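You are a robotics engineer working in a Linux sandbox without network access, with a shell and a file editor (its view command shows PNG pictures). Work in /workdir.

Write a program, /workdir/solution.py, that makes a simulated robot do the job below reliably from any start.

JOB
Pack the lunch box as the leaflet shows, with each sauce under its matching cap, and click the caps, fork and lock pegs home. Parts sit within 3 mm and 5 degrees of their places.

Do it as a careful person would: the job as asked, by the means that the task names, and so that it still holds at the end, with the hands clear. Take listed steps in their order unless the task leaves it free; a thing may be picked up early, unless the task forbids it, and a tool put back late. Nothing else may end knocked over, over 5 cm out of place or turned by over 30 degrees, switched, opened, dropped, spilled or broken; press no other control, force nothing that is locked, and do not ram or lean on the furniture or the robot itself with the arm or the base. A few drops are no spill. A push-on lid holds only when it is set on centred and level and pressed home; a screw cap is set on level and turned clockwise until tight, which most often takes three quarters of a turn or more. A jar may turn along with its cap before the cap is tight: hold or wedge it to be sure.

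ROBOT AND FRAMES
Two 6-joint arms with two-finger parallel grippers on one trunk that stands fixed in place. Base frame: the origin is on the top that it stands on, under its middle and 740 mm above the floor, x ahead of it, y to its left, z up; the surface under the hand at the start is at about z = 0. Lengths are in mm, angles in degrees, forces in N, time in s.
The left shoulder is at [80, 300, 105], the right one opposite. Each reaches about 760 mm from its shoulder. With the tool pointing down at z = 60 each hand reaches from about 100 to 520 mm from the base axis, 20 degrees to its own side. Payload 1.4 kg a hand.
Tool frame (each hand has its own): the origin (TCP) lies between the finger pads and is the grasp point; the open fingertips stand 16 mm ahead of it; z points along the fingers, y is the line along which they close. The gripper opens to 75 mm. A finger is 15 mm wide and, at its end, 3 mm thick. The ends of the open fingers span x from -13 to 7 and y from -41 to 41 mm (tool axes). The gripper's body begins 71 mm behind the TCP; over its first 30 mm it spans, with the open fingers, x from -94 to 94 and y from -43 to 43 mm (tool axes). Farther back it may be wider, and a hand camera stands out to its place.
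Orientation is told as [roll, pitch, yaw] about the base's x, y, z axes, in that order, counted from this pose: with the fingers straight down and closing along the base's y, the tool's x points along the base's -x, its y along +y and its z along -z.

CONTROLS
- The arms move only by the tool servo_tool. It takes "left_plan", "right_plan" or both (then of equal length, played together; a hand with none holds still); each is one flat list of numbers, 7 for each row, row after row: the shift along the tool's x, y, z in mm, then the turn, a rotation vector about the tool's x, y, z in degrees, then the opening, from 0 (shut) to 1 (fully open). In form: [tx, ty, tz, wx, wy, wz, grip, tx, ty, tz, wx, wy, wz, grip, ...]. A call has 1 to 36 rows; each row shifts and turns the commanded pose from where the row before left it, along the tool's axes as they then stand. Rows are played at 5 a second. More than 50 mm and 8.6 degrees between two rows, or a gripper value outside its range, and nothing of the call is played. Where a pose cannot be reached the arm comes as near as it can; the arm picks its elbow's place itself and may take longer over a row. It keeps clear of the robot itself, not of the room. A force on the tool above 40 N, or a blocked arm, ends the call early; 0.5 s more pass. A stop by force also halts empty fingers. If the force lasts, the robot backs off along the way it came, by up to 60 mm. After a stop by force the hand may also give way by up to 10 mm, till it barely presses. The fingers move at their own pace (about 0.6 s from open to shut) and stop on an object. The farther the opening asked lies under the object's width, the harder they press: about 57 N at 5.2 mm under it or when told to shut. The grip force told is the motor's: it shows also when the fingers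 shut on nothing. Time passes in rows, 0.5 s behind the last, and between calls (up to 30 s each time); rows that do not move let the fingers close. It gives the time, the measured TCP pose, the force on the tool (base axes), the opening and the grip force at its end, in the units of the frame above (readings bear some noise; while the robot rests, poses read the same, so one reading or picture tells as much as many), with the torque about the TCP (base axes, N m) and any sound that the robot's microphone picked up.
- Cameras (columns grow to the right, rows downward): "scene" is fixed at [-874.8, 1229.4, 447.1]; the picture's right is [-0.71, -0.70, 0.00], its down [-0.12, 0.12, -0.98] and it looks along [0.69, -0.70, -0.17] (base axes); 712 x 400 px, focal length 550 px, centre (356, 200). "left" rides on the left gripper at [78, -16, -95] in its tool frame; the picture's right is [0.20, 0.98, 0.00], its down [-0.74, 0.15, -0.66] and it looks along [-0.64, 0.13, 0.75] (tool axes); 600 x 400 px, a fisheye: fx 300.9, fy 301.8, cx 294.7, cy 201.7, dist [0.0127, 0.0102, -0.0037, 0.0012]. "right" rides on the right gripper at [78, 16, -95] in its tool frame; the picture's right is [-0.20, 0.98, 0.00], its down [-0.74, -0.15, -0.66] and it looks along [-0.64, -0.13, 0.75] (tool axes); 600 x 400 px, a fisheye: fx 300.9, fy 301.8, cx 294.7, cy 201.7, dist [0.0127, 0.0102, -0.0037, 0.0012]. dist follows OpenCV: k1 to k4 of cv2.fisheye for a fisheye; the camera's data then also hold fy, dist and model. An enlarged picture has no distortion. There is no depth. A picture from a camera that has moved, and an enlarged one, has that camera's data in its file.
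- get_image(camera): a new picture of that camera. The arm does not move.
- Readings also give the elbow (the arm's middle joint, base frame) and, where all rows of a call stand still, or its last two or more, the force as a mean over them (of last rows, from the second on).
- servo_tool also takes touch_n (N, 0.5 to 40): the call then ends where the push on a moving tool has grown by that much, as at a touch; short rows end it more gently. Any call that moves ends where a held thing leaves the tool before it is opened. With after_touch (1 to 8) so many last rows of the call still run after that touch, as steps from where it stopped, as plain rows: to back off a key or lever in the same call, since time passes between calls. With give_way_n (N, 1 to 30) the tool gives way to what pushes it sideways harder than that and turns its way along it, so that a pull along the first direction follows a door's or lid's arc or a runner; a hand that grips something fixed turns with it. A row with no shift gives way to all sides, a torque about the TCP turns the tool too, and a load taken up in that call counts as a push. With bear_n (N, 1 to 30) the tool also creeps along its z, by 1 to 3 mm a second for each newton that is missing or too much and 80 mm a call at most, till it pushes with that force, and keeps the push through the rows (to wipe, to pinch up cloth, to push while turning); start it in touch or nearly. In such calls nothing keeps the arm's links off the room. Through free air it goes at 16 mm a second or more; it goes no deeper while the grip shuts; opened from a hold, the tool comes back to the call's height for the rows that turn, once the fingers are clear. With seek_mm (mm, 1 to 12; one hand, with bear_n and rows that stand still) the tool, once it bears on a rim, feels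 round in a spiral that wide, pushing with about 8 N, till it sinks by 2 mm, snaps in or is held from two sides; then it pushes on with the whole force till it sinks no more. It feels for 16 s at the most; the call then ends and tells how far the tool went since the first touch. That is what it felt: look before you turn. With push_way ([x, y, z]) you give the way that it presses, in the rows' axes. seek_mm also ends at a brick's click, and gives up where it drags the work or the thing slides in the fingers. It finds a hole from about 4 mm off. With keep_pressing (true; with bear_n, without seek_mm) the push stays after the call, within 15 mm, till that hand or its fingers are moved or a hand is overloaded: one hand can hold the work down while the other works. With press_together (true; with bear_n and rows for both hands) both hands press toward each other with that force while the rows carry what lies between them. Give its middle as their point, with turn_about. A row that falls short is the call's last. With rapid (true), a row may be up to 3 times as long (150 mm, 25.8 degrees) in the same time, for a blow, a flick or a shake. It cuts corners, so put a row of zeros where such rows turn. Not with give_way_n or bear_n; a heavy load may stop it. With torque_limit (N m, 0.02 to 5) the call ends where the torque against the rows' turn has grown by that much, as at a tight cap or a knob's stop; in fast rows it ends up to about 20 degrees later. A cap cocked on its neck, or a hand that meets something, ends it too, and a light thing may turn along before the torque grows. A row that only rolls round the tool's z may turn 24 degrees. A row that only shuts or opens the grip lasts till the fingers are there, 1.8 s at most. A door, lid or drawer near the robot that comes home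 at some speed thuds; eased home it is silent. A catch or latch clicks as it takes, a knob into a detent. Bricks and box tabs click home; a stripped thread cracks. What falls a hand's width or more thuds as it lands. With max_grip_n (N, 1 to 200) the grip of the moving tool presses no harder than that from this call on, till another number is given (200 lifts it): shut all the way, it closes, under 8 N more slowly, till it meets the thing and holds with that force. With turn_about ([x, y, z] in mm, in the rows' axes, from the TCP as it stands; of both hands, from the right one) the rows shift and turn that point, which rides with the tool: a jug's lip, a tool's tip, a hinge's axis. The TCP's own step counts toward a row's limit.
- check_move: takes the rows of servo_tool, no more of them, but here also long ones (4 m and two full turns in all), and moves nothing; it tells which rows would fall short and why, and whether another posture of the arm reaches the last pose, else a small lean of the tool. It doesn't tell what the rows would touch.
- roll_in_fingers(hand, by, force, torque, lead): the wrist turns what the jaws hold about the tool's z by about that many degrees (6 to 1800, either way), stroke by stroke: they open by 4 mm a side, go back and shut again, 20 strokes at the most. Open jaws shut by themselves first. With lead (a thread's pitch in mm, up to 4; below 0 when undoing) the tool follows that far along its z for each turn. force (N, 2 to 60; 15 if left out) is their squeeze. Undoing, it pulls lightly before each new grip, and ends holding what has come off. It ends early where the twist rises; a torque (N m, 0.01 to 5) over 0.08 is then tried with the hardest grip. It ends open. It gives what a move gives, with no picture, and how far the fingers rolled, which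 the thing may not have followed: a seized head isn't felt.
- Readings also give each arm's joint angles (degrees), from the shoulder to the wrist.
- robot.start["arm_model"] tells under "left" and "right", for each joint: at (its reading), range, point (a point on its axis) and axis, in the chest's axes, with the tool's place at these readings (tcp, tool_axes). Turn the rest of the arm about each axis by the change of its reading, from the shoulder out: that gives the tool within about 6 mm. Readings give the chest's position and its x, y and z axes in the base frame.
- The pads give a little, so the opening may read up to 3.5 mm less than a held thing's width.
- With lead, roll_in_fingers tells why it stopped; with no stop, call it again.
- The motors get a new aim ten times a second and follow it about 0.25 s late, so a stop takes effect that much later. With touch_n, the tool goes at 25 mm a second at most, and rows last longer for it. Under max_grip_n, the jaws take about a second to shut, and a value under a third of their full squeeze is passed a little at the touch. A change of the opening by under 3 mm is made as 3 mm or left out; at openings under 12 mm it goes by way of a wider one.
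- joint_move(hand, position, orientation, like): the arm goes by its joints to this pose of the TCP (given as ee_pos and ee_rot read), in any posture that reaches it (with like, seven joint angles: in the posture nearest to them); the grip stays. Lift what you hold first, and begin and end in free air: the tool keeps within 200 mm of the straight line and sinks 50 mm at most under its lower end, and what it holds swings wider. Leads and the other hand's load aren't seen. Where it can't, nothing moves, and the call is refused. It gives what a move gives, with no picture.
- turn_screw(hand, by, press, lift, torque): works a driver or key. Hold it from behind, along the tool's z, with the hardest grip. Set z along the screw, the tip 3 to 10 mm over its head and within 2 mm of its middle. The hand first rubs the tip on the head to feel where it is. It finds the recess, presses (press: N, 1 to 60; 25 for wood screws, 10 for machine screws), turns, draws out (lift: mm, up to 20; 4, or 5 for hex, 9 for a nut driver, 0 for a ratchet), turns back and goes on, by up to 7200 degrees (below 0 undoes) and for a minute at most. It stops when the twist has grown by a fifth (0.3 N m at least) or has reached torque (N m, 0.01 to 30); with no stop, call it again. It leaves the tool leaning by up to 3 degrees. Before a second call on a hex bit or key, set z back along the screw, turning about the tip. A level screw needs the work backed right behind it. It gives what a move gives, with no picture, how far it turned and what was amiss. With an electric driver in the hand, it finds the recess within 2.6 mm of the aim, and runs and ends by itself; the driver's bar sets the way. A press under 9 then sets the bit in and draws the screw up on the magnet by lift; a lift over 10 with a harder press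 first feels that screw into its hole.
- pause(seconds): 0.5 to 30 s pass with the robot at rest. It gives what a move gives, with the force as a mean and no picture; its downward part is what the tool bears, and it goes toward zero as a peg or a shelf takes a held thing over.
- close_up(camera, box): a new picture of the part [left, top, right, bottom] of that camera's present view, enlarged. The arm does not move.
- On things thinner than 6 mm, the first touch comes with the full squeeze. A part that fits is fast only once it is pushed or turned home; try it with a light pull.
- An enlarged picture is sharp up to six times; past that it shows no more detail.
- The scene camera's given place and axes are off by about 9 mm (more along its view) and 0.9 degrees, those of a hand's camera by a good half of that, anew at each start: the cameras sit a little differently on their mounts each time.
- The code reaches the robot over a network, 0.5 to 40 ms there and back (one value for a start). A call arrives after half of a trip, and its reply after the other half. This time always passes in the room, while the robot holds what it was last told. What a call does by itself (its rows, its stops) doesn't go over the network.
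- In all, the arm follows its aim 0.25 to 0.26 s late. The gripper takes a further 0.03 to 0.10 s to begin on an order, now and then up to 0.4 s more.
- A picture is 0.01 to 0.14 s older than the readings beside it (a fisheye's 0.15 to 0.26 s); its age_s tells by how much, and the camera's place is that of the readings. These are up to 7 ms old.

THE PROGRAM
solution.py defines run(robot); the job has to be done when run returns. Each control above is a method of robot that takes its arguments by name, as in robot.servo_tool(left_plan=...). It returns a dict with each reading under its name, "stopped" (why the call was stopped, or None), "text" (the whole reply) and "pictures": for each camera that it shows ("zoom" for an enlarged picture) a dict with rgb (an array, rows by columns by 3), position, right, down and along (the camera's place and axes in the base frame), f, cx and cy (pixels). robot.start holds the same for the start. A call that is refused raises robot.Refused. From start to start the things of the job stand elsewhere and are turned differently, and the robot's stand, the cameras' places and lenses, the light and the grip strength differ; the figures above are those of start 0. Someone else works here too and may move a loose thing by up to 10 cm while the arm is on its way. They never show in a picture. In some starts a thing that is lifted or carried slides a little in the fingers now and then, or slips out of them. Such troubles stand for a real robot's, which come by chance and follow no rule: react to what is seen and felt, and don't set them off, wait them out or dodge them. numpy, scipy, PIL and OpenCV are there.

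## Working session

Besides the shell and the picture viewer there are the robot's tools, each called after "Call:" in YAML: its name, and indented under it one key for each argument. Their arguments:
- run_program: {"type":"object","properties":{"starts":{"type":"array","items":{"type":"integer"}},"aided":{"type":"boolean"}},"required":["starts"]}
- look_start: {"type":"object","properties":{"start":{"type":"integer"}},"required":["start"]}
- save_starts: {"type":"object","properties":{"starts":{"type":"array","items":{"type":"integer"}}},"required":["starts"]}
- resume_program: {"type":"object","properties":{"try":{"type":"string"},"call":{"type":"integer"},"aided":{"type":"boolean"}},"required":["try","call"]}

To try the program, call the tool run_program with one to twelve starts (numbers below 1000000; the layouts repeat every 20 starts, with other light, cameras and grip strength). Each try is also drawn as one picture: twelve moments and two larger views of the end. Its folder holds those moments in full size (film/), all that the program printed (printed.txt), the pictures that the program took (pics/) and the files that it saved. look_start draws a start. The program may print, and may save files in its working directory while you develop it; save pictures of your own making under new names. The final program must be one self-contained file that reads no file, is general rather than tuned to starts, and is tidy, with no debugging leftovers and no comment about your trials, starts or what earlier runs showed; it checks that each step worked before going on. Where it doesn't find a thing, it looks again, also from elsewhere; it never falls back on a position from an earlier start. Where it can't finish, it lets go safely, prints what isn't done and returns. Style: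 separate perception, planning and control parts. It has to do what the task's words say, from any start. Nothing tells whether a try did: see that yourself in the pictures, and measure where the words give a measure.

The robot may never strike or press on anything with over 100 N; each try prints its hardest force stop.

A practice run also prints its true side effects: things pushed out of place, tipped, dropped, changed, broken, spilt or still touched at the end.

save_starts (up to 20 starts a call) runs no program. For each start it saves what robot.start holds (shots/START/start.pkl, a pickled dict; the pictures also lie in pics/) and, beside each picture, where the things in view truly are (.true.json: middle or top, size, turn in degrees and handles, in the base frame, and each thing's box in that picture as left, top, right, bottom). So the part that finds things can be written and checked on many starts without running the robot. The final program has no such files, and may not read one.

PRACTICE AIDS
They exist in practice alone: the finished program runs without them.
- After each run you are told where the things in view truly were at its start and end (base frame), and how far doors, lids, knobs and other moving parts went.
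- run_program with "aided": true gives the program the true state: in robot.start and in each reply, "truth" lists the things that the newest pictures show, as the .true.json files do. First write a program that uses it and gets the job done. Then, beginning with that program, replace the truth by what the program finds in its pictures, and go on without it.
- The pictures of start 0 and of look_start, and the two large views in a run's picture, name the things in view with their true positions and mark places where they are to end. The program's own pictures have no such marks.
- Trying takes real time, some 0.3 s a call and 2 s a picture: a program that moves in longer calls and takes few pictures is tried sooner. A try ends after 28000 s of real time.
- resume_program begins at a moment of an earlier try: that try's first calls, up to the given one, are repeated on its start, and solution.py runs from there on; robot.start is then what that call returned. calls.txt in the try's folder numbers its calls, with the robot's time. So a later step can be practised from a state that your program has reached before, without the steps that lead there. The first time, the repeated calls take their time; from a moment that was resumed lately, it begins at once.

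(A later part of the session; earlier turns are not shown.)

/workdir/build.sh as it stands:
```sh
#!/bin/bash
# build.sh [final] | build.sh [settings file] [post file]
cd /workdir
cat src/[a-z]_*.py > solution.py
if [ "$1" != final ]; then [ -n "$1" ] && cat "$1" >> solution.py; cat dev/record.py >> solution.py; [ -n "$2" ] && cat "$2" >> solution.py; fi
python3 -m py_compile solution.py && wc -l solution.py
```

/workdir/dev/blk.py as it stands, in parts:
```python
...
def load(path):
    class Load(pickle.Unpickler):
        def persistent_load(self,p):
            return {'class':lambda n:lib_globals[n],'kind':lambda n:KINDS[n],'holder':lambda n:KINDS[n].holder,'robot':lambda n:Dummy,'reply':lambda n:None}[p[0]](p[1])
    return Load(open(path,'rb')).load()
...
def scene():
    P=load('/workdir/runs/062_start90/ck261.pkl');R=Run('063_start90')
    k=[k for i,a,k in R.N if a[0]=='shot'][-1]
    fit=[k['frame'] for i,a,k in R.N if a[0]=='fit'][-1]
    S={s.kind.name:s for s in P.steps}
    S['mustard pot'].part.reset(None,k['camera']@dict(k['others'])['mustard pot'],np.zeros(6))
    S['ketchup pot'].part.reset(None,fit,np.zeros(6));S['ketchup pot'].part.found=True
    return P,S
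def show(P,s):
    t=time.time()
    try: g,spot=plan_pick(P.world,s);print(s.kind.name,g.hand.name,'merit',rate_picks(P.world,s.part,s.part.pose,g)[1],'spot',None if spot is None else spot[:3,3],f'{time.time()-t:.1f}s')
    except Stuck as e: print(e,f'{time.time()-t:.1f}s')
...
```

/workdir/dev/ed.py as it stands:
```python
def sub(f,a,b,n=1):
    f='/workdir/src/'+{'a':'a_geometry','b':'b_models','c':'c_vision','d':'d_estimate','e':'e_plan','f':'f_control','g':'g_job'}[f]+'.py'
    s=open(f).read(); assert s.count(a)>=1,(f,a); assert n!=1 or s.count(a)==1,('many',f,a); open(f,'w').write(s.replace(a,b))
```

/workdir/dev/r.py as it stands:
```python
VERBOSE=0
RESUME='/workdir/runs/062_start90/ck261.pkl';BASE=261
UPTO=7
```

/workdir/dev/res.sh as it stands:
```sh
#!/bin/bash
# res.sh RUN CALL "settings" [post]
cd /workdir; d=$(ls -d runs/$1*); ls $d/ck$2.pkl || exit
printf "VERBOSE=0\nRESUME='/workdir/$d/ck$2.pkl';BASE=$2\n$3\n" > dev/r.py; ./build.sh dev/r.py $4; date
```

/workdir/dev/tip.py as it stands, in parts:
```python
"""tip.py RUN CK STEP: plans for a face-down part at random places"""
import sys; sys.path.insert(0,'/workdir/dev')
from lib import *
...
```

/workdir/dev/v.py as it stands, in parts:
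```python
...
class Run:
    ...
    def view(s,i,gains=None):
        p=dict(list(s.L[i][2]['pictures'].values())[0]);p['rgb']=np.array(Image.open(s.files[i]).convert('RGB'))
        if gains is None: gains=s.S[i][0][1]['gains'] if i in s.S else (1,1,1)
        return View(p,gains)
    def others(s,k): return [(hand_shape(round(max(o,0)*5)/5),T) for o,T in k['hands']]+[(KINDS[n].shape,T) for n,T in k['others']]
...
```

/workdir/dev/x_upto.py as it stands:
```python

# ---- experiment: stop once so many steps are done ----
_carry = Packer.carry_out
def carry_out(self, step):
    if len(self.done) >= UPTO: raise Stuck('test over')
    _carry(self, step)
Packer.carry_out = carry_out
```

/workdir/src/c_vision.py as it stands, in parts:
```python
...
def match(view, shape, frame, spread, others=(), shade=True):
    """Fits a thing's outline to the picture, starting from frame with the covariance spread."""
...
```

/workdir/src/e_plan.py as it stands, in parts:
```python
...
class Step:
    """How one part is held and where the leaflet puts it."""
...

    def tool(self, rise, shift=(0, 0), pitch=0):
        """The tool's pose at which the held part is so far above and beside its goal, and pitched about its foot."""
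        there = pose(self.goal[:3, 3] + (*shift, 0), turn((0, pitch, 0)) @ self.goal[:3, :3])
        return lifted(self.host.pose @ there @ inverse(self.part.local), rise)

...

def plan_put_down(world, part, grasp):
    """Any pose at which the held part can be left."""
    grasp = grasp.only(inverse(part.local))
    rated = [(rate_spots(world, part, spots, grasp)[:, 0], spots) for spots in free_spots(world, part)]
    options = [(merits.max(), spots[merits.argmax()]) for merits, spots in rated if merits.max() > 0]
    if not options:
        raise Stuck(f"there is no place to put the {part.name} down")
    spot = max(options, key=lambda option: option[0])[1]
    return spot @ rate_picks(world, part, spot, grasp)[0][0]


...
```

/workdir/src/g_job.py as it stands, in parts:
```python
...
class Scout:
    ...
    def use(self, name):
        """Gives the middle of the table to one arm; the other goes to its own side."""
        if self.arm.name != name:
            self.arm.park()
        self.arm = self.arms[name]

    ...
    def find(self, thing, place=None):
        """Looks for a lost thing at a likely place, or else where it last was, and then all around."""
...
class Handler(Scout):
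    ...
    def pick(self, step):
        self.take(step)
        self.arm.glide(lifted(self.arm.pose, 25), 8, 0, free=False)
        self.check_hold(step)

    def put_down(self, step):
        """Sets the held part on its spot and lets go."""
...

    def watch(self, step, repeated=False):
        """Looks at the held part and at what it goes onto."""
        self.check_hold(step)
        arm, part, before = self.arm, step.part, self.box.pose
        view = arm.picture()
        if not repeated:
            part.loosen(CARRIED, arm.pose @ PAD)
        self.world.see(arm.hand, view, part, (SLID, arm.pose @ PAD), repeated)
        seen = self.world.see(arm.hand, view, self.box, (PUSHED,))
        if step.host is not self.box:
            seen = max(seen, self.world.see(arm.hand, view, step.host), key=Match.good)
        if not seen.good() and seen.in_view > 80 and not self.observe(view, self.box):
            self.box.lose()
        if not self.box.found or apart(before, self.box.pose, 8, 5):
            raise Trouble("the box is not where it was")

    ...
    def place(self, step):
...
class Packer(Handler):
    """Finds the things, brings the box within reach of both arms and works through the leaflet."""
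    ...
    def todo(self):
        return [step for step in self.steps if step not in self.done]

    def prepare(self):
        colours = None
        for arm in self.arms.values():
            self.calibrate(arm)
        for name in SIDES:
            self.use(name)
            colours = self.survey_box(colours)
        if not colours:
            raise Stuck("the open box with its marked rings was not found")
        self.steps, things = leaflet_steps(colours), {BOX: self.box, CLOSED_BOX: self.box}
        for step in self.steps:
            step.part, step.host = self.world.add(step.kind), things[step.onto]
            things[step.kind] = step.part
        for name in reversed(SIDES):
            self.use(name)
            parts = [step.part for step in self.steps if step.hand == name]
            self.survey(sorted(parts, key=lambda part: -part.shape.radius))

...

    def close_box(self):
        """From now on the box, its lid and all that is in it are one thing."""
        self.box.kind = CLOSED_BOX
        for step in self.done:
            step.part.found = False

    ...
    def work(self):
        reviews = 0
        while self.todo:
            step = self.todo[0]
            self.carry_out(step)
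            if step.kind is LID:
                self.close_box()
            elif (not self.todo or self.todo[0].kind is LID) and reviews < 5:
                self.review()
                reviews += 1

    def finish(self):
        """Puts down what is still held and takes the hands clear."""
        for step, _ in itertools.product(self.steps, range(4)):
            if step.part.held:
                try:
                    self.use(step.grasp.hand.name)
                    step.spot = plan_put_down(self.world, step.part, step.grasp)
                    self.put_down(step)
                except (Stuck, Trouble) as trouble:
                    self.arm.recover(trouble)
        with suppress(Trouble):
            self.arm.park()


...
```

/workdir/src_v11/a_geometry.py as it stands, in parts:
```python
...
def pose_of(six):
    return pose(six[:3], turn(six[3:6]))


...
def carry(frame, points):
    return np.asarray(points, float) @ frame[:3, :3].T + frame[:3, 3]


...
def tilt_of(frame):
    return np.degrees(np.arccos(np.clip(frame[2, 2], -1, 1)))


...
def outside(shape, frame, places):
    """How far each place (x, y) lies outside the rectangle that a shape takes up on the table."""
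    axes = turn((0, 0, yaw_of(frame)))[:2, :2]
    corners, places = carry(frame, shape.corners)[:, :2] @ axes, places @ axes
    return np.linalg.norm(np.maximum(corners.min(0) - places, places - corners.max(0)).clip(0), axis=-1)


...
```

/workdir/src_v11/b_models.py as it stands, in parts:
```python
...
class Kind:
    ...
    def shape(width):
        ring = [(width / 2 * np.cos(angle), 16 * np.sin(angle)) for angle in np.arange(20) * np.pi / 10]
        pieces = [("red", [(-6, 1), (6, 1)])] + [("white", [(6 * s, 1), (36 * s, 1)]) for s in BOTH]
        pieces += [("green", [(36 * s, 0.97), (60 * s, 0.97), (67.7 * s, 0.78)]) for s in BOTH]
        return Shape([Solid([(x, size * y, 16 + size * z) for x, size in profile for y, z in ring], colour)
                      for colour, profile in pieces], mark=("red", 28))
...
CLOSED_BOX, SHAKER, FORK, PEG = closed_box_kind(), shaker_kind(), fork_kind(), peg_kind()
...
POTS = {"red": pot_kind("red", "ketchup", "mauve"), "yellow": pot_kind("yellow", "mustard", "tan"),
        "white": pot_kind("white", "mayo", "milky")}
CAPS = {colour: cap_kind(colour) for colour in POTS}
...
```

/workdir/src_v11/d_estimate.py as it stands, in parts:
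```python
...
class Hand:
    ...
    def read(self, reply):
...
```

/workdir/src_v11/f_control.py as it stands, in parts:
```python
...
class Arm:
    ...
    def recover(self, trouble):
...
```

```bash
cd /workdir; grep -n -A8 "^def outside" src/*.py; grep -n "^class Stuck" -B1 -A6 src/*.py; cat > /tmp/e.py <<'E'
import sys; sys.path.insert(0,'/workdir/dev')
from ed import sub
sub('e','''    def tool(self, rise, shift=(0, 0), pitch=0):
''','''    def in_free_order(self, other):
        """Whether one picture of the leaflet puts in both parts alike."""
        return any(self.kind in alike and other.kind in alike for alike in (POTS.values(), CAPS.values(), [PEG]))

    def tool(self, rise, shift=(0, 0), pitch=0):
''')
sub('e','''def plan_put_down(world, part, grasp):
''','''def step_in_the_way(part, steps):
    """The step whose waiting part is nearest to this resting one, if it is near enough to hinder the fingers."""
    def gap(step):
        return min(outside(one.shape, one.pose, carry(other.pose, other.shape.corners)[:, :2]).min()
                   for one, other in itertools.permutations((part, step.part)))
    waiting = [step for step in steps if step.part.found and not step.part.handled and step.part is not part]
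    near = [step for step in waiting if part.found and not part.held and gap(step) < 25]
    return min(near, key=gap, default=None)


def plan_put_down(world, part, grasp):
''')
sub('g','''    def watch(self, step, repeated=False):
''','''    def lay_aside(self, step):
        """If the part is held, puts it down wherever there is room."""
        for _ in range(4):
            if step.part.held:
                try:
                    self.use(step.grasp.hand.name)
                    step.spot = plan_put_down(self.world, step.part, step.grasp)
                    self.put_down(step)
                except (Stuck, Trouble) as trouble:
                    self.arm.recover(trouble)

    def move_away(self, step):
        """Takes a part that is not yet due to another place."""
        try:
            self.pick(step)
        except Trouble as trouble:
            self.arm.recover(trouble)
        self.lay_aside(step)
        if not step.part.found:
            self.find(step.part)

    def watch(self, step, repeated=False):
''')
sub('g','''        for step, _ in itertools.product(self.steps, range(4)):
            if step.part.held:
                try:
                    self.use(step.grasp.hand.name)
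                    step.spot = plan_put_down(self.world, step.part, step.grasp)
                    self.put_down(step)
                except (Stuck, Trouble) as trouble:
                    self.arm.recover(trouble)
        with suppress''','''        for step in self.steps:
            self.lay_aside(step)
        with suppress''')
sub('g','''    def close_box(self):
''','''    def carry_through(self, step):
        """Carries out the step. Parts that keep the fingers from its own are put in first, or moved away."""
        for tries_left in reversed(range(4)):
            try:
                return self.carry_out(step)
            except Stuck:
                other = step_in_the_way(step.part, self.todo)
                if other is None or not tries_left:
                    raise
            if step.in_free_order(other):
                self.carry_out(other)
            else:
                self.move_away(other)

    def close_box(self):
''')
sub('g','''            step = self.todo[0]
            self.carry_out(step)
''','''            step = self.todo[0]
            self.carry_through(step)
''')
E
python3 /tmp/e.py; awk 'length>120' src/*.py; cd dev; cat > /tmp/t.py <<'E'
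import sys; sys.path.insert(0,'/workdir/dev')
from blk import *
P,S=scene();o=step_in_the_way(S['ketchup pot'].part,P.todo);print(o.kind.name,S['ketchup pot'].in_free_order(o),S['ketchup pot'].in_free_order(S['shaker']))
print([(s.kind.name,(lambda o:o and o.kind.name)(step_in_the_way(s.part,P.todo))) for s in P.todo])
for s in P.todo[3:]: show(P,s)
E
OMP_NUM_THREADS=1 python3 /tmp/t.py; cd ..; dev/res.sh 062_start90 261 "UPTO=7" dev/x_upto.py
```

```text
src/a_geometry.py:118:def outside(shape, frame, places):
src/a_geometry.py-119-    """How far each place (x, y) lies outside the rectangle that a shape takes up on the table."""
src/a_geometry.py-120-    axes = turn((0, 0, yaw_of(frame)))[:2, :2]
src/a_geometry.py-121-    corners, places = carry(frame, shape.corners)[:, :2] @ axes, places @ axes
src/a_geometry.py-122-    return np.linalg.norm(np.maximum(corners.min(0) - places, places - corners.max(0)).clip(0), axis=-1)
src/a_geometry.py-123-
src/a_geometry.py-124-
src/a_geometry.py-125-def slopes(function, count, step=0.01):
src/a_geometry.py-126-    """Derivatives of a vector function of count numbers, at zero."""
src/a_geometry.py-21-
src/a_geometry.py:22:class Stuck(Exception):
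src/a_geometry.py-23-    """The job cannot go on."""
src/a_geometry.py-24-
src/a_geometry.py-25-
src/a_geometry.py-26-# ======================================================================================
src/a_geometry.py-27-# Geometry
src/a_geometry.py-28-# ======================================================================================
mustard pot True False
[('ketchup pot', 'mustard pot'), ('mustard pot', 'shaker'), ('mayo pot', None), ('red cap', None), ('yellow cap', None), ('white cap', None), ('shaker', 'mustard pot'), ('lid', 'fork'), ('fork', 'lid'), ('lock peg', None), ('lock peg', None)]
red cap right merit [1.09] spot [332. -78.   0.] 6.6s
yellow cap right merit [0.85] spot [358. -26.   0.] 6.2s
white cap right merit [1.09] spot [358. -26.   0.] 6.3s
shaker left merit [1.44] spot None 0.1s
lid right merit [1.44] spot None 0.0s
fork right merit [1.44] spot None 0.0s
lock peg left merit [1.44] spot None 0.0s
lock peg left merit [1.44] spot None 0.1s
runs/062_start90/ck261.pkl
2675 solution.py
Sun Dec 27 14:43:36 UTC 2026
```

Call:
resume_program:
  try: "062_start90"
  call: 261
  aided: true

```text
start 90: the program ran to its end; ended at 782 s after 170 calls; force stops 0; side effects: none; picture: runs/064_start90/film.png
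truly, at the start (base frame, mm): lunch box middle [366.0, 31.0, 33.0], turned -1.0 degrees; ice pack middle [414.0, 382.0, 12.0], turned -88.0 degrees; rolled lettuce wrap middle [344.0, 379.0, 20.0], turned -88.0 degrees; long divider middle [285.0, 365.0, 30.0], turned -88.0 degrees; short divider middle [289.0, 231.0, 30.0], turned -88.0 degrees; ketchup pot middle [230.0, 359.0, 26.0], turned -88.0 degrees; mustard pot middle [232.0, 289.0, 26.0], turned -88.0 degrees; mayo pot middle [228.0, 429.0, 27.0], turned -88.0 degrees; mini shaker middle [232.0, 219.0, 29.0], turned -88.0 degrees; lunch box lid middle [368.0, -227.0, 20.0], turned -88.0 degrees; red pot cap middle [313.0, -374.0, 10.0], turned -88.0 degrees; yellow pot cap middle [449.0, -369.0, 10.0], turned -88.0 degrees; white pot cap middle [381.0, -372.0, 10.0], turned -88.0 degrees; lunch fork middle [244.0, -223.0, 17.0], turned -88.0 degrees; lock peg middle [419.0, 235.0, 19.0], turned -88.0 degrees; lock peg middle [354.0, 233.0, 19.0], turned -88.0 degrees
truly, at the end (base frame, mm): lunch box middle [207.0, 5.0, 33.0], turned 45.0 degrees; ice pack middle [178.0, 34.0, 12.0], turned -135.0 degrees; rolled lettuce wrap middle [178.0, 35.0, 36.0], turned -136.0 degrees; long divider middle [203.0, 8.0, 30.0], turned 45.0 degrees; short divider middle [269.0, 17.0, 30.0], turned -46.0 degrees; ketchup pot middle [183.0, -69.0, 26.0], turned -108.0 degrees; mustard pot middle [217.0, -36.0, 26.0], turned -94.0 degrees; mayo pot middle [249.0, -5.0, 26.0], turned 46.0 degrees; mini shaker middle [232.0, 218.0, 29.0], turned -88.0 degrees; lunch box lid middle [368.0, -227.0, 20.0], turned -88.0 degrees; red pot cap middle [313.0, -374.0, 10.0], turned -88.0 degrees; yellow pot cap middle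 [449.0, -369.0, 10.0], turned -88.0 degrees; white pot cap middle [381.0, -372.0, 10.0], turned -88.0 degrees; lunch fork middle [244.0, -223.0, 17.0], turned -88.0 degrees; lock peg middle [419.0, 235.0, 19.0], turned -88.0 degrees; lock peg middle [354.0, 233.0, 19.0], turned -88.0 degrees
found ketchup pot@6 [231 273 26] 90 true [230 278 22] 90
found ketchup pot@68 [338 349 25] 90 true [335 354 22] 90
found ketchup pot@95 [386 363 26] 0 true [384 366 26] 0
STUCK test over
```

```bash
cd /workdir; python3 dev/sc.py 064 | cut -c1-260; cat > dev/x_away.py <<'E'

# ---- experiment: always move a blocker away; then move other waiting parts as well ----
Step.in_free_order = lambda self, other: False
_through = Packer.carry_through
def carry_through(self, step):
    _through(self, step)
    if len(self.done) == 5:
        for k in (10, 13, 12):
            try: self.move_away(self.steps[k])
            except Stuck as e: print('STUCK', e)
Packer.carry_through = carry_through
E
dev/res.sh 062_start90 261 "" dev/x_away.py
```

```text
064_start90 ice(0,-1,0|0,0) wrap(1,0,0|-1,0) long(-1,0,0|0,0) short(-1,-1,0|-1,0) ketchup(-1,1,0|0,0) mustard(0,0,0|0,0) mayo(-1,-1,0|0,0) !!shaker(93,169,0|0,0) !!lid(-50,-278,-56|-133,0) !!redC(-125,-307,-36|0,0) !!yellowC(-25,-400,-36|0,0) !!whiteC(-76,-354
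runs/062_start90/ck261.pkl
2679 solution.py
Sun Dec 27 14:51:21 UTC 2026
```

Call:
resume_program:
  try: "062_start90"
  call: 261
  aided: true

```text
start 90: the program ran to its end; ended at 1623 s after 704 calls; force stops 0; side effects: none; picture: runs/065_start90/film.png
truly, at the start (base frame, mm): lunch box middle [366.0, 31.0, 33.0], turned -1.0 degrees; ice pack middle [414.0, 382.0, 12.0], turned -88.0 degrees; rolled lettuce wrap middle [344.0, 379.0, 20.0], turned -88.0 degrees; long divider middle [285.0, 365.0, 30.0], turned -88.0 degrees; short divider middle [289.0, 231.0, 30.0], turned -88.0 degrees; ketchup pot middle [230.0, 359.0, 26.0], turned -88.0 degrees; mustard pot middle [232.0, 289.0, 26.0], turned -88.0 degrees; mayo pot middle [228.0, 429.0, 27.0], turned -88.0 degrees; mini shaker middle [232.0, 219.0, 29.0], turned -88.0 degrees; lunch box lid middle [368.0, -227.0, 20.0], turned -88.0 degrees; red pot cap middle [313.0, -374.0, 10.0], turned -88.0 degrees; yellow pot cap middle [449.0, -369.0, 10.0], turned -88.0 degrees; white pot cap middle [381.0, -372.0, 10.0], turned -88.0 degrees; lunch fork middle [244.0, -223.0, 17.0], turned -88.0 degrees; lock peg middle [419.0, 235.0, 19.0], turned -88.0 degrees; lock peg middle [354.0, 233.0, 19.0], turned -88.0 degrees
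truly, at the end (base frame, mm): lunch box middle [207.0, 5.0, 33.0], turned 44.0 degrees; lunch box lid middle [207.0, 5.0, 76.0], turned 44.0 degrees; lunch fork middle [242.0, -19.0, 81.0], turned 45.0 degrees; lock peg middle [145.0, 68.0, 71.0], turned -134.0 degrees; lock peg middle [268.0, -57.0, 72.0], turned 158.0 degrees; second lunch tray middle [350.0, -266.0, 7.0], turned -88.0 degrees; first lunch tray middle [324.0, 327.0, 10.0], turned -88.0 degrees
found ketchup pot@6 [231 273 26] 90 true [230 278 22] 90
found mustard pot@35 [385 366 27] 2 true [382 369 27] 0
found ketchup pot@67 [266 355 23] 89 true [265 357 22] 90
found ketchup pot@97 [386 105 22] 0 true [383 109 22] 0
found shaker@163 [308 389 29] 1 true [305 392 29] 0
found lock peg@188 [411 312 19] 0 true [408 315 19] 0
found fork@219 [203 -417 6] 4 true [200 -411 6] 0
@304 Trying again: the mayo pot does not go in
@416 Trying again: the yellow cap does not go in
```

```bash
cd /workdir; python3 dev/sc.py 065; awk '/mayo pot@/{p=1} p' runs/065_start90/trace.txt | cut -c1-150 | head -110
```

```text
065_start90 ice(0,0,0|0,0) wrap(-1,0,0|0,0) long(-1,0,0|1,0) short(0,0,0|0,0) ketchup(-1,-1,0|0,0) mustard(0,0,0|0,0) mayo(0,0,0|0,0) shaker(-1,1,0|0,0) lid(0,0,0|0,0) redC(-1,-1,0|0,0) yellowC(0,0,1|0,0) whiteC(0,0,1|0,0) fork(1,0,0|1,0) peg+(-1,0,0|0,1) !!peg-(1,1,1|0,5)
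[6@264] mayo pot@274 left 0.73/111 yaw 105 lean 18 roll -0 w 34.9 F 15.7
  see@278 0.88/120 0.99/413 0.99/413 chg [-0.3 1.2 -3.0 2.8 1.0 0.1] off [-0.5 0.2 73.3 -1.0 3.0 0.0]
  see@292 0.83/104 1.00/276 1.00/276 chg [-0.1 0.2 -0.2 0.1 0.1 -0.0] off [-2.3 -1.6 14.9 -0.1 0.1 0.0]
  see@298 0.82/102 0.98/278 0.98/278 chg [-0.1 0.2 -0.2 0.1 0.1 0.0] off [-0.2 0.6 14.6 0.0 -0.1 -0.1]
  down@303 [-0.7 -2.2 10.3 -0.4 0.0 -0.1] F [-0.5, -0.3, 5.2] 
  see@304 0.86/101 0.99/228 0.99/228 chg [-0.3 0.4 -0.4 -0.0 -0.0 -0.0] off [-1.3 -2.9 10.2 -0.4 0.0 -0.2]
TROUBLE@304 the mayo pot does not go in
[6@307]   see@309 0.86/118 0.99/422 0.99/422 chg [0.1 0.0 -0.0 0.0 -0.0 0.1] off [1.1 -0.4 76.3 -0.3 0.1 0.1]
  see@321 0.81/96 0.99/270 0.99/270 chg [-0.1 0.2 -0.1 0.0 0.0 -0.0] off [-0.1 0.7 13.0 0.1 -0.0 -0.1]
  down@327 [0.1 0.3 0.3 0.1 -0.1 -0.1] F [-0.1, -0.1, 1.9] 
  set@332 mayo pot True 0.87/115 [1.6 -1.1 0.4] 
[7@332] red cap@342 right 0.92/121 yaw -45 lean 1 roll -0 w 40.4 F 12.6
  see@345 0.97/103 1.00/343 1.00/52 chg [0.7 -0.7 0.9 -0.6 -0.7 0.1] off [-0.8 2.5 44.1 -0.1 1.0 -0.0]
  see@353 0.84/70 1.00/215 0.00/0 chg [0.4 -0.2 -0.3 -0.8 -0.2 0.0] off [0.2 -0.3 12.3 0.0 -0.0 0.1]
  down@359 [0.2 -0.3 1.0 0.0 -0.0 -0.0] F [0.7, 0.5, 2.9] 
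  set@364 red cap True 0.86/75 [0.6 -0.2 0.5] 
  press@375 8 z 66.7 F [0.0, 0.5, 9.1] 
  press@376 14 z 65.0 F [0.9, 0.4, 14.7] snap
  set@379 red cap True 0.97/73 [0.6 -1.3 1.6] CLICK
[8@379] yellow cap@389 right 0.95/122 yaw -120 lean 0 roll 1 w 39.9 F 14.4
  see@393 0.92/98 0.98/364 0.99/78 chg [-0.7 -1.3 0.7 -0.9 0.6 -0.0] off [-2.0 -1.7 41.4 -1.5 -0.2 -0.1]
  see@401 0.92/98 1.00/286 0.89/9 chg [-0.0 -0.1 -0.0 -0.0 -0.2 0.0] off [-0.5 -1.3 12.5 -0.2 0.1 -0.1]
  see@407 0.92/98 1.00/293 0.88/8 chg [-0.0 -0.1 -0.1 -0.2 -0.0 0.1] off [-0.1 -1.2 11.8 -0.2 0.1 0.0]
  see@410 0.93/100 1.00/287 0.88/8 chg [-0.0 -0.1 -0.1 -0.1 -0.1 0.1] off [-0.3 -0.2 12.1 -0.0 0.1 0.1]
  down@415 [0.2 -0.2 7.2 -0.1 -0.1 0.1] F [0.5, 0.1, 3.7] 
  see@416 0.93/100 0.99/268 0.93/7 chg [0.0 -0.1 -0.0 0.0 -0.2 0.0] off [0.4 -0.2 7.4 -0.1 -0.3 0.0]
TROUBLE@416 the yellow cap does not go in
[8@419]   see@421 0.95/102 1.00/377 0.96/75 chg [-0.1 -0.0 -0.1 -0.1 0.0 -0.0] off [-2.1 -1.0 41.0 -0.1 -0.2 -0.2]
  see@427 0.92/98 1.00/287 1.00/8 chg [0.0 -0.0 -0.0 -0.1 0.0 0.1] off [0.4 0.7 12.2 0.3 -0.1 0.0]
  down@433 [-0.1 -0.5 0.8 -0.4 -0.0 -0.0] F [-0.3, 0.0, 2.6] 
  set@438 yellow cap True 0.96/106 [0.6 0.2 0.9] CLICK
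[9@438] white cap@448 right 0.98/118 yaw -30 lean 0 roll -0 w 40.0 F 13.7
  see@451 0.93/99 0.97/435 0.86/81 chg [1.0 -0.6 1.3 -0.6 -0.7 -0.0] off [0.3 -0.9 43.3 -0.7 -0.1 -0.2]
  see@461 0.91/95 1.00/330 0.36/9 chg [0.1 0.0 0.0 -0.1 0.2 0.0] off [0.0 -0.6 12.7 0.2 0.1 0.3]
  down@466 [-0.4 -0.6 -0.5 -0.3 -0.1 -0.1] F [0.1, 0.5, 2.8] 
  set@471 white cap True 0.98/118 [0.2 -0.1 0.3] CLICK
[10@471] shaker@480 left 0.88/133 yaw 19 lean 17 roll 0 w 20.2 F 11.2
  see@484 0.89/116 0.97/473 0.97/473 chg [0.4 0.0 1.2 0.0 -0.2 -0.3] off [1.2 -1.8 79.7 -0.0 -0.3 -0.2]
  see@497 0.98/70 0.96/264 0.96/264 chg [-0.3 -0.1 0.1 -0.2 0.5 0.1] off [-1.1 -0.5 17.6 -0.1 0.1 0.0]
  see@503 0.84/54 0.98/259 0.98/259 chg [-0.0 -0.0 0.4 -0.2 0.6 0.0] off [0.0 -0.3 14.8 0.1 0.1 -0.1]
  down@509 [0.6 -0.1 -0.1 -0.0 -0.0 0.0] F [0.2, 0.6, 3.0] 
  set@514 shaker True 1.00/65 [0.3 0.2 0.4] 
  set@515 wrap True 0.92/184 [0.7 -0.4 0.6] 
  set@516 long divider True 0.94/205 [0.8 1.0 0.2] 
  set@517 short divider True 1.00/110 [2.5 -0.5 5.6] 
  set@518 red cap True 0.89/64 [0.6 0.9 0.6] CLICK
  set@519 yellow cap True 0.92/77 [0.8 1.4 1.0] CLICK
  set@520 white cap True 0.95/99 [0.6 1.2 0.7] CLICK
  set@521 shaker True 0.97/63 [0.3 0.2 0.4] 
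[11@521] lid@533 right 0.94/685 yaw -88 lean 6 roll -0 w 14.6 F 51.2
  see@537 0.98/508 0.94/37 0.94/37 chg [0.5 0.1 0.4 0.1 -0.0 0.0] off [0.8 -2.4 21.9 0.4 -0.3 -0.5]
  see@542 0.98/473 0.94/35 0.94/35 chg [0.1 0.0 -0.1 -0.0 0.0 -0.0] off [-1.1 -0.3 9.9 -0.2 0.1 -0.0]
  see@548 0.99/473 0.89/39 0.89/39 chg [0.1 0.0 -0.1 -0.0 0.0 0.0] off [0.6 -0.1 9.9 0.2 -0.2 0.0]
  down@552 [0.5 1.0 0.2 0.0 -0.0 0.1] F [1.0, 1.9, 1.8] 
  set@557 lid True 1.00/489 [1.2 0.3 0.1] 
[12@557] fork@568 right 0.87/250 yaw -75 lean 1 roll 2 w 11.3 F 24.5
  see@572 0.96/132 0.94/489 0.94/489 chg [-0.4 -0.1 1.8 0.1 0.4 -0.0] off [-0.9 -2.0 36.4 0.7 0.0 -0.0]
  see@579 0.97/135 0.90/456 0.90/456 chg [0.1 -0.1 -0.4 -0.3 -0.3 0.1] off [-1.0 0.7 8.4 0.0 0.1 -0.0]
  see@584 0.96/134 0.90/453 0.90/453 chg [0.0 -0.0 -0.1 -0.3 -0.2 0.1] off [0.2 -0.0 9.3 -0.2 0.1 0.1]
  down@589 [1.3 -0.1 1.4 -0.1 -0.2 -0.0] F [0.6, 1.3, 3.4] 
  down@594 [-1.4 -0.1 0.4 0.1 0.2 0.0] F [1.3, -0.7, 3.3] 
  down@599 [0.4 -0.1 0.3 0.1 -0.1 0.1] F [1.0, 0.8, 3.7] 
  set@604 fork True 0.92/296 [0.4 -0.4 0.4] 
  press@613 8 z 101.5 F [0.3, -0.7, 6.7] 
  press@614 14 z 100.9 F [0.2, -0.8, 14.7] 
  press@615 20 z 99.4 F [0.0, -0.6, 20.4] snap
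  set@618 fork True 0.92/246 [0.4 -0.8 0.3] CLICK
[13@618] lock peg@631 left 1.00/60 yaw -60 lean 6 roll 0 w 16.3 F 51.2
  see@635 1.00/39 0.88/700 0.88/700 chg [0.9 -0.4 -0.3 -0.1 -0.6 0.1] off [-1.1 0.5 50.9 0.3 0.0 0.6]
  see@643 1.00/41 0.93/586 0.93/586 chg [0.1 0.1 0.1 0.1 -0.1 0.1] off [0.7 0.3 17.6 -0.0 -0.3 -0.1]
  down@649 [0.2 0.4 6.2 -0.4 0.2 0.1] F [-0.7, 0.0, 6.3] 
  press@650 8 z 96.4 F [-1.2, 0.1, 7.9] 
  press@651 14 z 91.5 F [-0.2, -1.1, 8.5] snap
  set@656 lock peg True 1.00/57 [0.3 0.3 0.3] CLICK
[14@656] lock peg@669 left 0.97/57 yaw 46 lean 15 roll -5 w 16.4 F 51.0
  see@673 1.00/37 1.00/353 1.00/353 chg [-0.4 -0.3 0.1 0.1 -0.1 -0.0] off [-2.1 1.4 49.5 -0.2 0.1 0.3]
  see@682 1.00/37 1.00/348 1.00/348 chg [-0.2 -0.2 0.2 0.0 0.1 -0.0] off [0.6 -0.6 20.3 -0.1 -0.1 0.2]
  see@685 1.00/37 1.00/337 1.00/337 chg [-0.2 -0.2 0.2 0.0 0.1 -0.0] off [-0.3 -0.4 18.6 0.0 0.1 -0.2]
  down@692 [0.5 0.3 5.6 -0.5 0.1 -0.0] F [-0.2, 0.4, 6.5] 
  press@693 8 z 93.5 F [-0.4, -1.5, 8.3] 
  press@694 14 z 88.2 F [0.8, 0.2, 12.9] snap
  set@699 lock peg True 0.96/55 [0.1 0.1 0.6] CLICK
  set@700 fork True 0.85/306 [0.2 -0.4 0.5] CLICK
  set@703 lock peg True 1.00/63 [0.4 0.3 0.2] CLICK
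  set@704 lock peg True 1.00/42 [0.1 0.1 0.6] CLICK
wall 1731 cpu 103 {'servo_tool': 1447, 'get_image': 184}
```

```bash
cd /workdir/dev; export OMP_NUM_THREADS=1; cat > pg.py <<'E'
"""pg.py runs: true tilt of each peg from its grasp to its seat"""
import sys,glob,pickle,re,numpy as np
for a in sys.argv[1:]:
  for d in sorted(glob.glob(f'/workdir/runs/{a}*')):
    try: L,N=pickle.load(open(d+'/log.pkl','rb'))
    except Exception: continue
    t=open(d+'/trace.txt').read();P={i:k for i,a_,k in N if a_[0]=='send'}
    for m in re.finditer(r'lock peg@(\d+) \w+ \S+ yaw (\S+) lean (\S+) roll (\S+)[^\n]*\n(.*?)set@(\d+) lock peg',t,re.S):
        if 'lock peg@' in m[5] or 'press' not in m[5]: continue
        s=[];last=None
        pr=[int(x) for x in re.findall(r'press@(\d+)',m[5])];dn=[int(x) for x in re.findall(r'down@(\d+)',m[5])]
        for i in range(int(m[1])-1,int(m[6])+1):
            tr=[x for x in L[i][2].get('truth') or [] if 'peg' in x['name']]
            if i in P: last=P[i]['pose'][:3,3]
            if tr and last is not None:
                x=min(tr,key=lambda x:np.linalg.norm(x['centre'][:2]-last[:2]))
                s.append(('P' if i in pr else 'D' if i in dn else '')+str(x.get('tilt')) if np.linalg.norm(x['centre'][:2]-last[:2])<40 else '.')
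        print(d.split('/')[-1],'lean',m[3],'roll',m[4],' '.join(s))
E
python3 pg.py 065 062 056 054
```

```text
065_start90 lean 15 roll -5 9 9 9 . 4 4 4 4 4 4 4 4 4 4 4 4 4 4 4 4 4 5 4 4 D5 P5 P5 5 5 5 5 5
062_start87 lean 13 roll 0 0 0 0 . 1 1 1 1 1 1 1 1 1 1 1 1 1 1 1 D0 P0 P1 1 0 0 0 0
062_start87 lean 7 roll 1 0 2 2 . 1 1 1 1 1 1 1 1 1 1 1 1 1 1 1 D1 P1 P1 P1 1 1 1 1 1
062_start88 lean 11 roll -0 0 1 2 . 1 1 1 1 1 1 1 1 1 1 1 1 1 1 D2 P2 P2 P2 2 2 2 2 2
062_start88 lean 7 roll 1 0 0 0 1 1 1 1 1 1 1 1 1 1 1 1 1 1 D1 P1 P1 1 1 1 1 1
062_start89 lean 12 roll -0 0 0 0 . 1 1 0 1 1 1 1 1 1 1 1 1 D2 P2 P2 P1 1 1 1 1 1
062_start89 lean 12 roll 0 0 0 1 1 1 1 1 1 1 1 1 1 1 1 D1 P1 P1 1 1 1 1 1
062_start91 lean 19 roll 0 0 0 0 . 1 1 1 1 1 1 1 1 0 0 0 0 0 0 D1 P1 P1 P0 0 0 0 0 0
062_start91 lean -4 roll 0 0 0 1 1 1 1 1 1 1 1 1 1 1 1 1 1 1 1 1 1 2 1 1 D1 P2 P2 P1 1 1 1 1 1
062_start92 lean 18 roll -0 0 0 0 . 1 1 1 1 1 1 1 1 1 1 1 0 1 1 1 D0 P0 P1 1 0 0 0 0
062_start92 lean 12 roll 1 0 0 0 1 1 1 1 1 1 1 1 1 1 1 1 1 1 1 1 1 1 1 D1 P1 P1 1 1 1 1 1
062_start93 lean 7 roll -0 0 3 1 1 1 1 0 0 1 0 1 1 1 0 0 0 0 0 D0 P0 P0 0 0 0 0 0
062_start93 lean 19 roll -0 0 0 0 . 1 1 2 1 1 1 1 1 1 1 1 D1 P1 P1 P1 1 1 1 1 1
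062_start94 lean -5 roll 1 0 0 1 . 1 1 1 1 1 1 1 1 1 1 2 1 1 1 1 1 D1 P2 P1 P1 1 1 1 1 1
062_start94 lean 0 roll -0 0 0 0 . 0 0 0 0 0 0 0 0 0 1 1 1 0 2 D2 P2 P2 2 1 1 1 1
062_start95 lean 12 roll 0 0 0 0 . 1 1 0 0 1 1 1 1 1 1 1 1 1 0 1 0 1 1 D1 P1 P1 P0 0 0 0 0 0
062_start95 lean 5 roll 0 0 0 1 . 1 1 1 1 1 1 1 1 1 1 1 1 1 D1 P1 P1 1 1 1 1 1
062_start96 lean 13 roll -0 0 0 0 . 1 1 1 1 1 1 1 1 1 1 1 1 1 1 1 1 1 1 D1 P1 P0 0 0 0 0 0
062_start96 lean 7 roll 1 0 1 1 . 1 1 1 1 0 1 1 1 1 1 1 1 1 1 1 1 1 1 1 D1 P1 P1 1 1 1 1 1
062_start97 lean 18 roll 0 0 0 0 . 1 1 1 0 1 1 1 1 1 1 1 1 1 1 1 1 1 1 D2 P2 P1 1 1 1 1 1
062_start97 lean 12 roll -0 0 0 0 . 1 1 0 0 0 0 0 0 0 0 1 0 0 0 0 0 0 0 0 0 0 0 0 1 D1 P2 P2 2 2 2 2 2
062_start98 lean 5 roll -0 0 0 0 . 1 1 0 1 0 1 1 1 1 0 0 1 0 0 D0 P0 P0 P0 0 0 0 0 0
062_start98 lean 12 roll 0 0 0 0 . 0 0 0 1 1 0 0 1 0 1 1 1 0 0 0 0 0 D0 P1 P0 0 0 0 0 0
056_start52 lean 18 roll 0 0 0 0 . 0 0 1 0 0 1 0 0 0 0 0 0 1 0 0 D0 P1 P0 0 0 0 0 0
056_start52 lean -7 roll -0 0 0 0 . 1 1 1 1 1 1 1 1 1 1 1 1 1 1 1 1 1 1 1 1 1 1 1 1 1 0 1 D1 P1 P1 1 1 1 1 1
056_start64 lean 12 roll 0 0 0 0 . 0 0 0 1 0 0 1 0 0 0 0 0 0 0 0 0 0 D0 P0 P0 P0 0 0 0 0 0
056_start64 lean -5 roll 1 0 1 1 . 1 1 1 1 1 1 1 1 1 1 1 1 1 1 D2 P2 P1 1 1 1 1 1
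056_start65 lean 18 roll 0 0 0 0 . 0 0 0 1 0 1 0 0 0 0 0 0 0 1 0 D0 P0 P1 P1 1 1 1 1 1
056_start65 lean 6 roll -0 0 0 1 . 0 0 0 0 1 0 0 0 0 0 0 D1 P1 P1 1 1 1 1 1
056_start66 lean 7 roll 1 0 0 0 1 1 1 1 1 1 1 1 1 1 1 1 1 D0 P0 P0 P1 1 1 1 1 1
056_start66 lean 6 roll -0 0 0 0 . 1 1 0 0 0 0 0 0 0 0 0 0 D0 P0 P0 0 0 0 0 0
056_start67 lean 12 roll -0 0 0 0 . 1 1 1 0 0 0 0 0 0 0 0 0 0 0 D1 P1 P0 0 0 0 0 0
056_start67 lean 6 roll -0 0 3 2 . 3 3 3 3 3 3 3 3 3 3 3 4 3 3 3 2 D3 P3 P3 P2 2 2 2 2 2
056_start68 lean 12 roll 0 0 0 0 . 0 0 0 0 1 0 0 0 0 0 0 0 0 0 D1 P1 P1 P0 0 0 0 0 0
056_start68 lean 6 roll 0 0 0 0 0 0 0 0 0 0 0 0 0 0 0 0 0 D0 P0 P0 P0 0 0 0 0 0
056_start69 lean 12 roll 0 0 0 0 0 0 0 0 0 0 0 0 0 0 0 0 0 0 0 0 0 0 0 D0 P0 P0 P0 0 0 0 0 0
056_start69 lean 6 roll -0 0 0 1 0 0 0 1 1 1 1 1 1 1 1 D1 P2 P1 1 1 1 1 1
056_start70 lean 7 roll 0 0 0 0 . 1 1 0 0 0 0 0 0 1 0 1 0 0 0 D0 P0 P0 P1 1 1 1 1 1
056_start70 lean 13 roll 0 0 0 0 . 1 1 2 1 1 1 1 1 2 2 2 1 1 1 2 2 2 1 2 1 1 1 1 1 1 1 1 2 2 1 1 1 D0 P0 P0 P0 0 0 0 0 0
056_start71 lean 18 roll -1 0 0 0 . 1 1 1 0 1 0 0 1 1 1 1 1 0 0 1 0 1 D0 P0 P0 0 0 0 0 0
056_start71 lean -3 roll 1 0 0 0 3 3 3 2 2 2 2 2 2 2 2 2 1 D1 P1 P1 1 1 1 1 1
056_start79 lean 7 roll 0 0 0 0 0 0 1 1 1 1 1 1 1 1 1 1 1 1 D1 P1 P1 P1 1 1 1 1 1
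056_start80 lean 12 roll 0 0 0 0 . 1 1 1 0 1 1 0 0 0 0 0 0 0 1 0 0 0 D1 P1 P0 1 1 1 1 1
056_start80 lean 7 roll 0 0 0 0 . 1 1 0 0 1 1 0 0 0 0 0 1 0 0 0 0 0 0 0 0 0 D0 P0 P0 P0 0 0 0 0 0
056_start81 lean 13 roll 1 0 0 0 . 1 1 2 1 1 1 1 2 2 2 2 2 1 1 1 1 1 1 1 2 1 1 1 D0 P0 P0 0 0 0 0 0
056_start81 lean 0 roll 0 0 0 0 . 0 0 0 0 1 1 1 1 1 1 1 0 1 1 D1 P1 P1 P1 1 1 1 1 1
054_start52 lean 18 roll -0 0 0 1 . 1 1 0 1 0 1 0 0 0 1 D1 P1 P1 P1 1 1 1 1 1
054_start52 lean 7 roll -0 0 0 0 1 1 2 1 2 1 1 1 1 1 1 1 1 1 1 1 1 1 1 1 1 D2 P2 P2 P2 2 2 2 2 2
054_start53 lean 0 roll -0 0 0 0 . 1 1 0 0 0 0 0 0 0 0 0 0 0 0 0 D0 P0 P0 0 0 0 0 0
054_start53 lean 11 roll -0 0 1 1 . 1 1 1 1 1 0 0 1 0 1 1 1 1 0 0 0 0 0 0 0 0 D0 P0 P0 0 0 0 0 0
054_start54 lean -5 roll 1 0 0 1 . 1 1 1 0 1 0 0 1 0 0 0 0 1 1 1 1 D1 P1 P1 P0 0 0 0 0 0
054_start54 lean 1 roll 0 0 0 0 . 1 1 0 1 1 1 1 1 1 1 1 0 0 0 D0 P1 P1 1 1 1 1 1
054_start55 lean 13 roll 0 0 0 0 . 1 1 1 1 1 1 1 1 1 1 1 0 1 1 1 1 0 D0 P0 P0 P0 0 0 0 0 0
054_start55 lean 6 roll 0 0 0 0 . 0 0 0 1 1 1 1 1 1 1 0 0 1 D2 P2 P2 P1 1 1 1 1 1
054_start56 lean 12 roll -0 0 0 0 . 0 0 0 0 0 1 0 0 0 0 0 0 0 0 0 1 0 0 0 D0 P0 P0 P0 0 0 0 0 0
054_start56 lean 6 roll 0 0 0 0 . 1 1 1 1 1 1 1 1 1 1 1 1 1 0 1 1 1 D1 P1 P0 0 0 0 0 0
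054_start57 lean 19 roll 1 0 1 1 . 1 1 1 0 1 1 0 1 1 1 1 1 0 0 1 1 1 1 1 1 0 1 1 1 1 1 0 D0 P0 P0 0 0 0 0 0
054_start57 lean -5 roll 1 0 0 1 1 1 1 1 1 2 2 2 2 1 1 1 1 1 1 1 1 1 1 1 1 D2 P2 P1 1 1 1 1 1
054_start58 lean 6 roll 1 0 4 4 . 4 4 3 3 3 3 3 3 3 3 2 2 D2 P2 P2 2 2 2 2 2
054_start58 lean 13 roll -0 0 0 0 1 1 1 1 1 1 1 1 1 0 0 1 1 1 D1 P1 P1 P0 0 0 0 0 0
054_start59 lean 18 roll -0 0 0 0 . 0 0 1 0 1 1 1 1 0 0 0 0 0 0 0 0 0 0 0 0 0 0 0 0 0 0 1 D2 P1 P0 0 0 0 0 0
054_start59 lean 6 roll 0 0 0 0 0 0 0 0 0 1 1 1 0 0 D0 P1 P0 P0 0 0 0 0 0
054_start60 lean 12 roll 0 0 0 0 0 0 1 1 0 0 0 0 0 0 0 0 0 0 0 0 D1 P1 P0 0 0 0 0 0
054_start60 lean 6 roll 0 0 0 0 . 0 0 1 1 1 1 1 1 1 1 1 1 1 1 1 1 D1 P1 P1 P0 0 0 0 0 0
054_start61 lean 13 roll 0 0 0 0 . 1 1 2 1 1 1 1 1 1 1 1 1 2 D2 P2 P2 2 2 2 2 2
054_start61 lean 1 roll 1 0 0 0 . 1 1 1 2 2 2 2 2 2 1 1 1 1 1 D1 P1 P1 1 1 1 1 1
054_start62 lean 1 roll 0 0 1 1 2 2 1 1 1 1 1 1 1 1 1 1 1 1 D1 P1 P1 P0 1 1 1 1 1
054_start62 lean 18 roll 0 0 0 0 . 0 0 1 0 1 0 0 0 0 0 0 0 0 0 1 D1 P1 P1 P0 0 0 0 0 0
054_start63 lean 18 roll -0 0 0 0 . 1 1 0 1 1 1 1 1 1 1 1 1 1 1 1 D1 P1 P1 1 0 0 0 0
054_start63 lean 12 roll -0 0 0 0 0 0 1 1 1 1 1 1 1 1 1 1 1 2 D1 P1 P0 P1 1 1 1 1 1
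```

```bash
cd /workdir/dev; export OMP_NUM_THREADS=1; cat > /tmp/t.py <<'E'
import sys; sys.path.insert(0,'/workdir/dev')
from v import *
R=Run('065_start90')
last=None
for i,(n,k,r) in enumerate(R.L):
    for x in r.get('truth') or []:
        if 'peg' in x['name'] and np.linalg.norm(np.array(x['centre'][:2])-(354,233))<12 and x.get('tilt')!=last: last=x.get('tilt');print(i,x['centre'],last)
for i in range(657,700):
    for n,k in R.S.get(i,[])[:9]:
        if n=='lock peg':
            C=k['camera'];F=k['frame'];s=f"{i} held {k['held']} est tilt {tilt_of(C@F):.1f} -> {tilt_of(C@F@pose_of(k['change'])):.1f} sup {k['support']:.2f} prior {np.sqrt(np.diag(k['prior'])).round(1)}"
            f=match(R.view(i),PEG.shape,F,k['prior']+np.diag(np.square((1,1,1.5,4,4,0))),R.others(k))
            print(s,f"| loose: tilt {tilt_of(C@F@pose_of(f.change)):.1f} chg {f.change.round(1)} +-{np.sqrt(np.diag(f.spread)).round(1)}")
E
python3 /tmp/t.py
```

```text
0 [354.0, 232.0, 19.0] 0
86 [355.0, 233.0, 19.0] 2
88 [353.0, 233.0, 19.0] 7
89 [353.0, 232.0, 19.0] 9
659 held False est tilt 0.7 -> 4.3 sup 1.00 prior [0.8 0.7 0.6 1.1 1.3 0.3] | loose: tilt 9.7 chg [ 0.3  0.4 -0.   1.5 -8.9 -0. ] +-[0.6 0.8 1.3 2.4 1.3 0.3]
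659 held False est tilt 0.7 -> 4.3 sup 0.96 prior [6.1 6.  0.7 1.2 1.3 4. ] | loose: tilt 9.8 chg [ 0.3  0.6 -0.2  1.8 -9.  -1.7] +-[0.7 1.  1.4 2.6 1.5 3.5]
661 held False est tilt 4.3 -> 5.3 sup 0.97 prior [0.6 0.6 0.6 1.  1.  0.3] | loose: tilt 6.7 chg [ 0.1 -0.1  0.2 -0.7 -2.3  0. ] +-[0.6 0.8 1.1 2.1 1.6 0.3]
661 held False est tilt 4.3 -> 5.5 sup 0.97 prior [6.  6.  0.8 1.1 1.  4. ] | loose: tilt 7.0 chg [ 0.2 -0.2  0.2 -1.1 -2.4  1.2] +-[0.8 1.1 1.3 2.4 1.7 3.5]
673 held True est tilt 0.2 -> 0.3 sup 1.00 prior [0.8 0.8 1.1 1.  1.  0.6] | loose: tilt 1.5 chg [-0.4 -0.4  0.6  1.1 -0.9 -0. ] +-[0.7 0.9 1.  2.7 1.8 0.5]
673 held True est tilt 0.2 -> 0.5 sup 1.00 prior [2.2 2.2 6.9 3.  3.  0.6] | loose: tilt 3.2 chg [-0.6 -0.6  1.6  2.5 -1.8  0. ] +-[0.9 1.2 1.4 3.1 2.  0.6]
682 held True est tilt 0.3 -> 0.3 sup 1.00 prior [0.5 0.6 0.6 1.  0.9 0.5] | loose: tilt 1.3 chg [-0.5 -0.3  0.8  1.  -0.1 -0. ] +-[0.7 0.9 1.  2.5 1.8 0.5]
682 held True est tilt 0.3 -> 0.5 sup 1.00 prior [2.2 2.2 6.9 3.  3.  0.6] | loose: tilt 3.3 chg [-0.4 -0.7  1.9  2.3 -2.1  0. ] +-[0.9 1.2 1.4 2.9 2.  0.6]
685 held True est tilt 0.2 -> 0.1 sup 1.00 prior [0.5 0.6 0.6 1.  0.9 0.5] | loose: tilt 0.8 chg [-0.4 -0.4  0.7  0.8 -0.1 -0. ] +-[0.7 0.9 1.  2.5 1.8 0.5]
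685 held True est tilt 0.2 -> 0.3 sup 1.00 prior [2.2 2.2 6.9 3.  3.  0.6] | loose: tilt 1.2 chg [-1.  -0.8  1.4  1.2  0.5 -0. ] +-[0.9 1.2 1.3 2.9 2.1 0.6]
699 held False est tilt 0.1 -> 0.6 sup 0.96 prior [1.  1.  1.  1.  1.  0.1] | loose: tilt 1.2 chg [ 0.  -0.1  0.4 -0.  -1.2 -0. ] +-[0.7 0.8 1.2 2.1 1.7 0.1]
699 held False est tilt 0.1 -> 1.5 sup 0.96 prior [4.1 4.1 4.1 5.1 5.1 4. ] | loose: tilt 1.6 chg [-0.  -0.2  0.8  0.3 -1.6 -0.9] +-[1.  1.3 1.9 2.7 2.  3.7]
```

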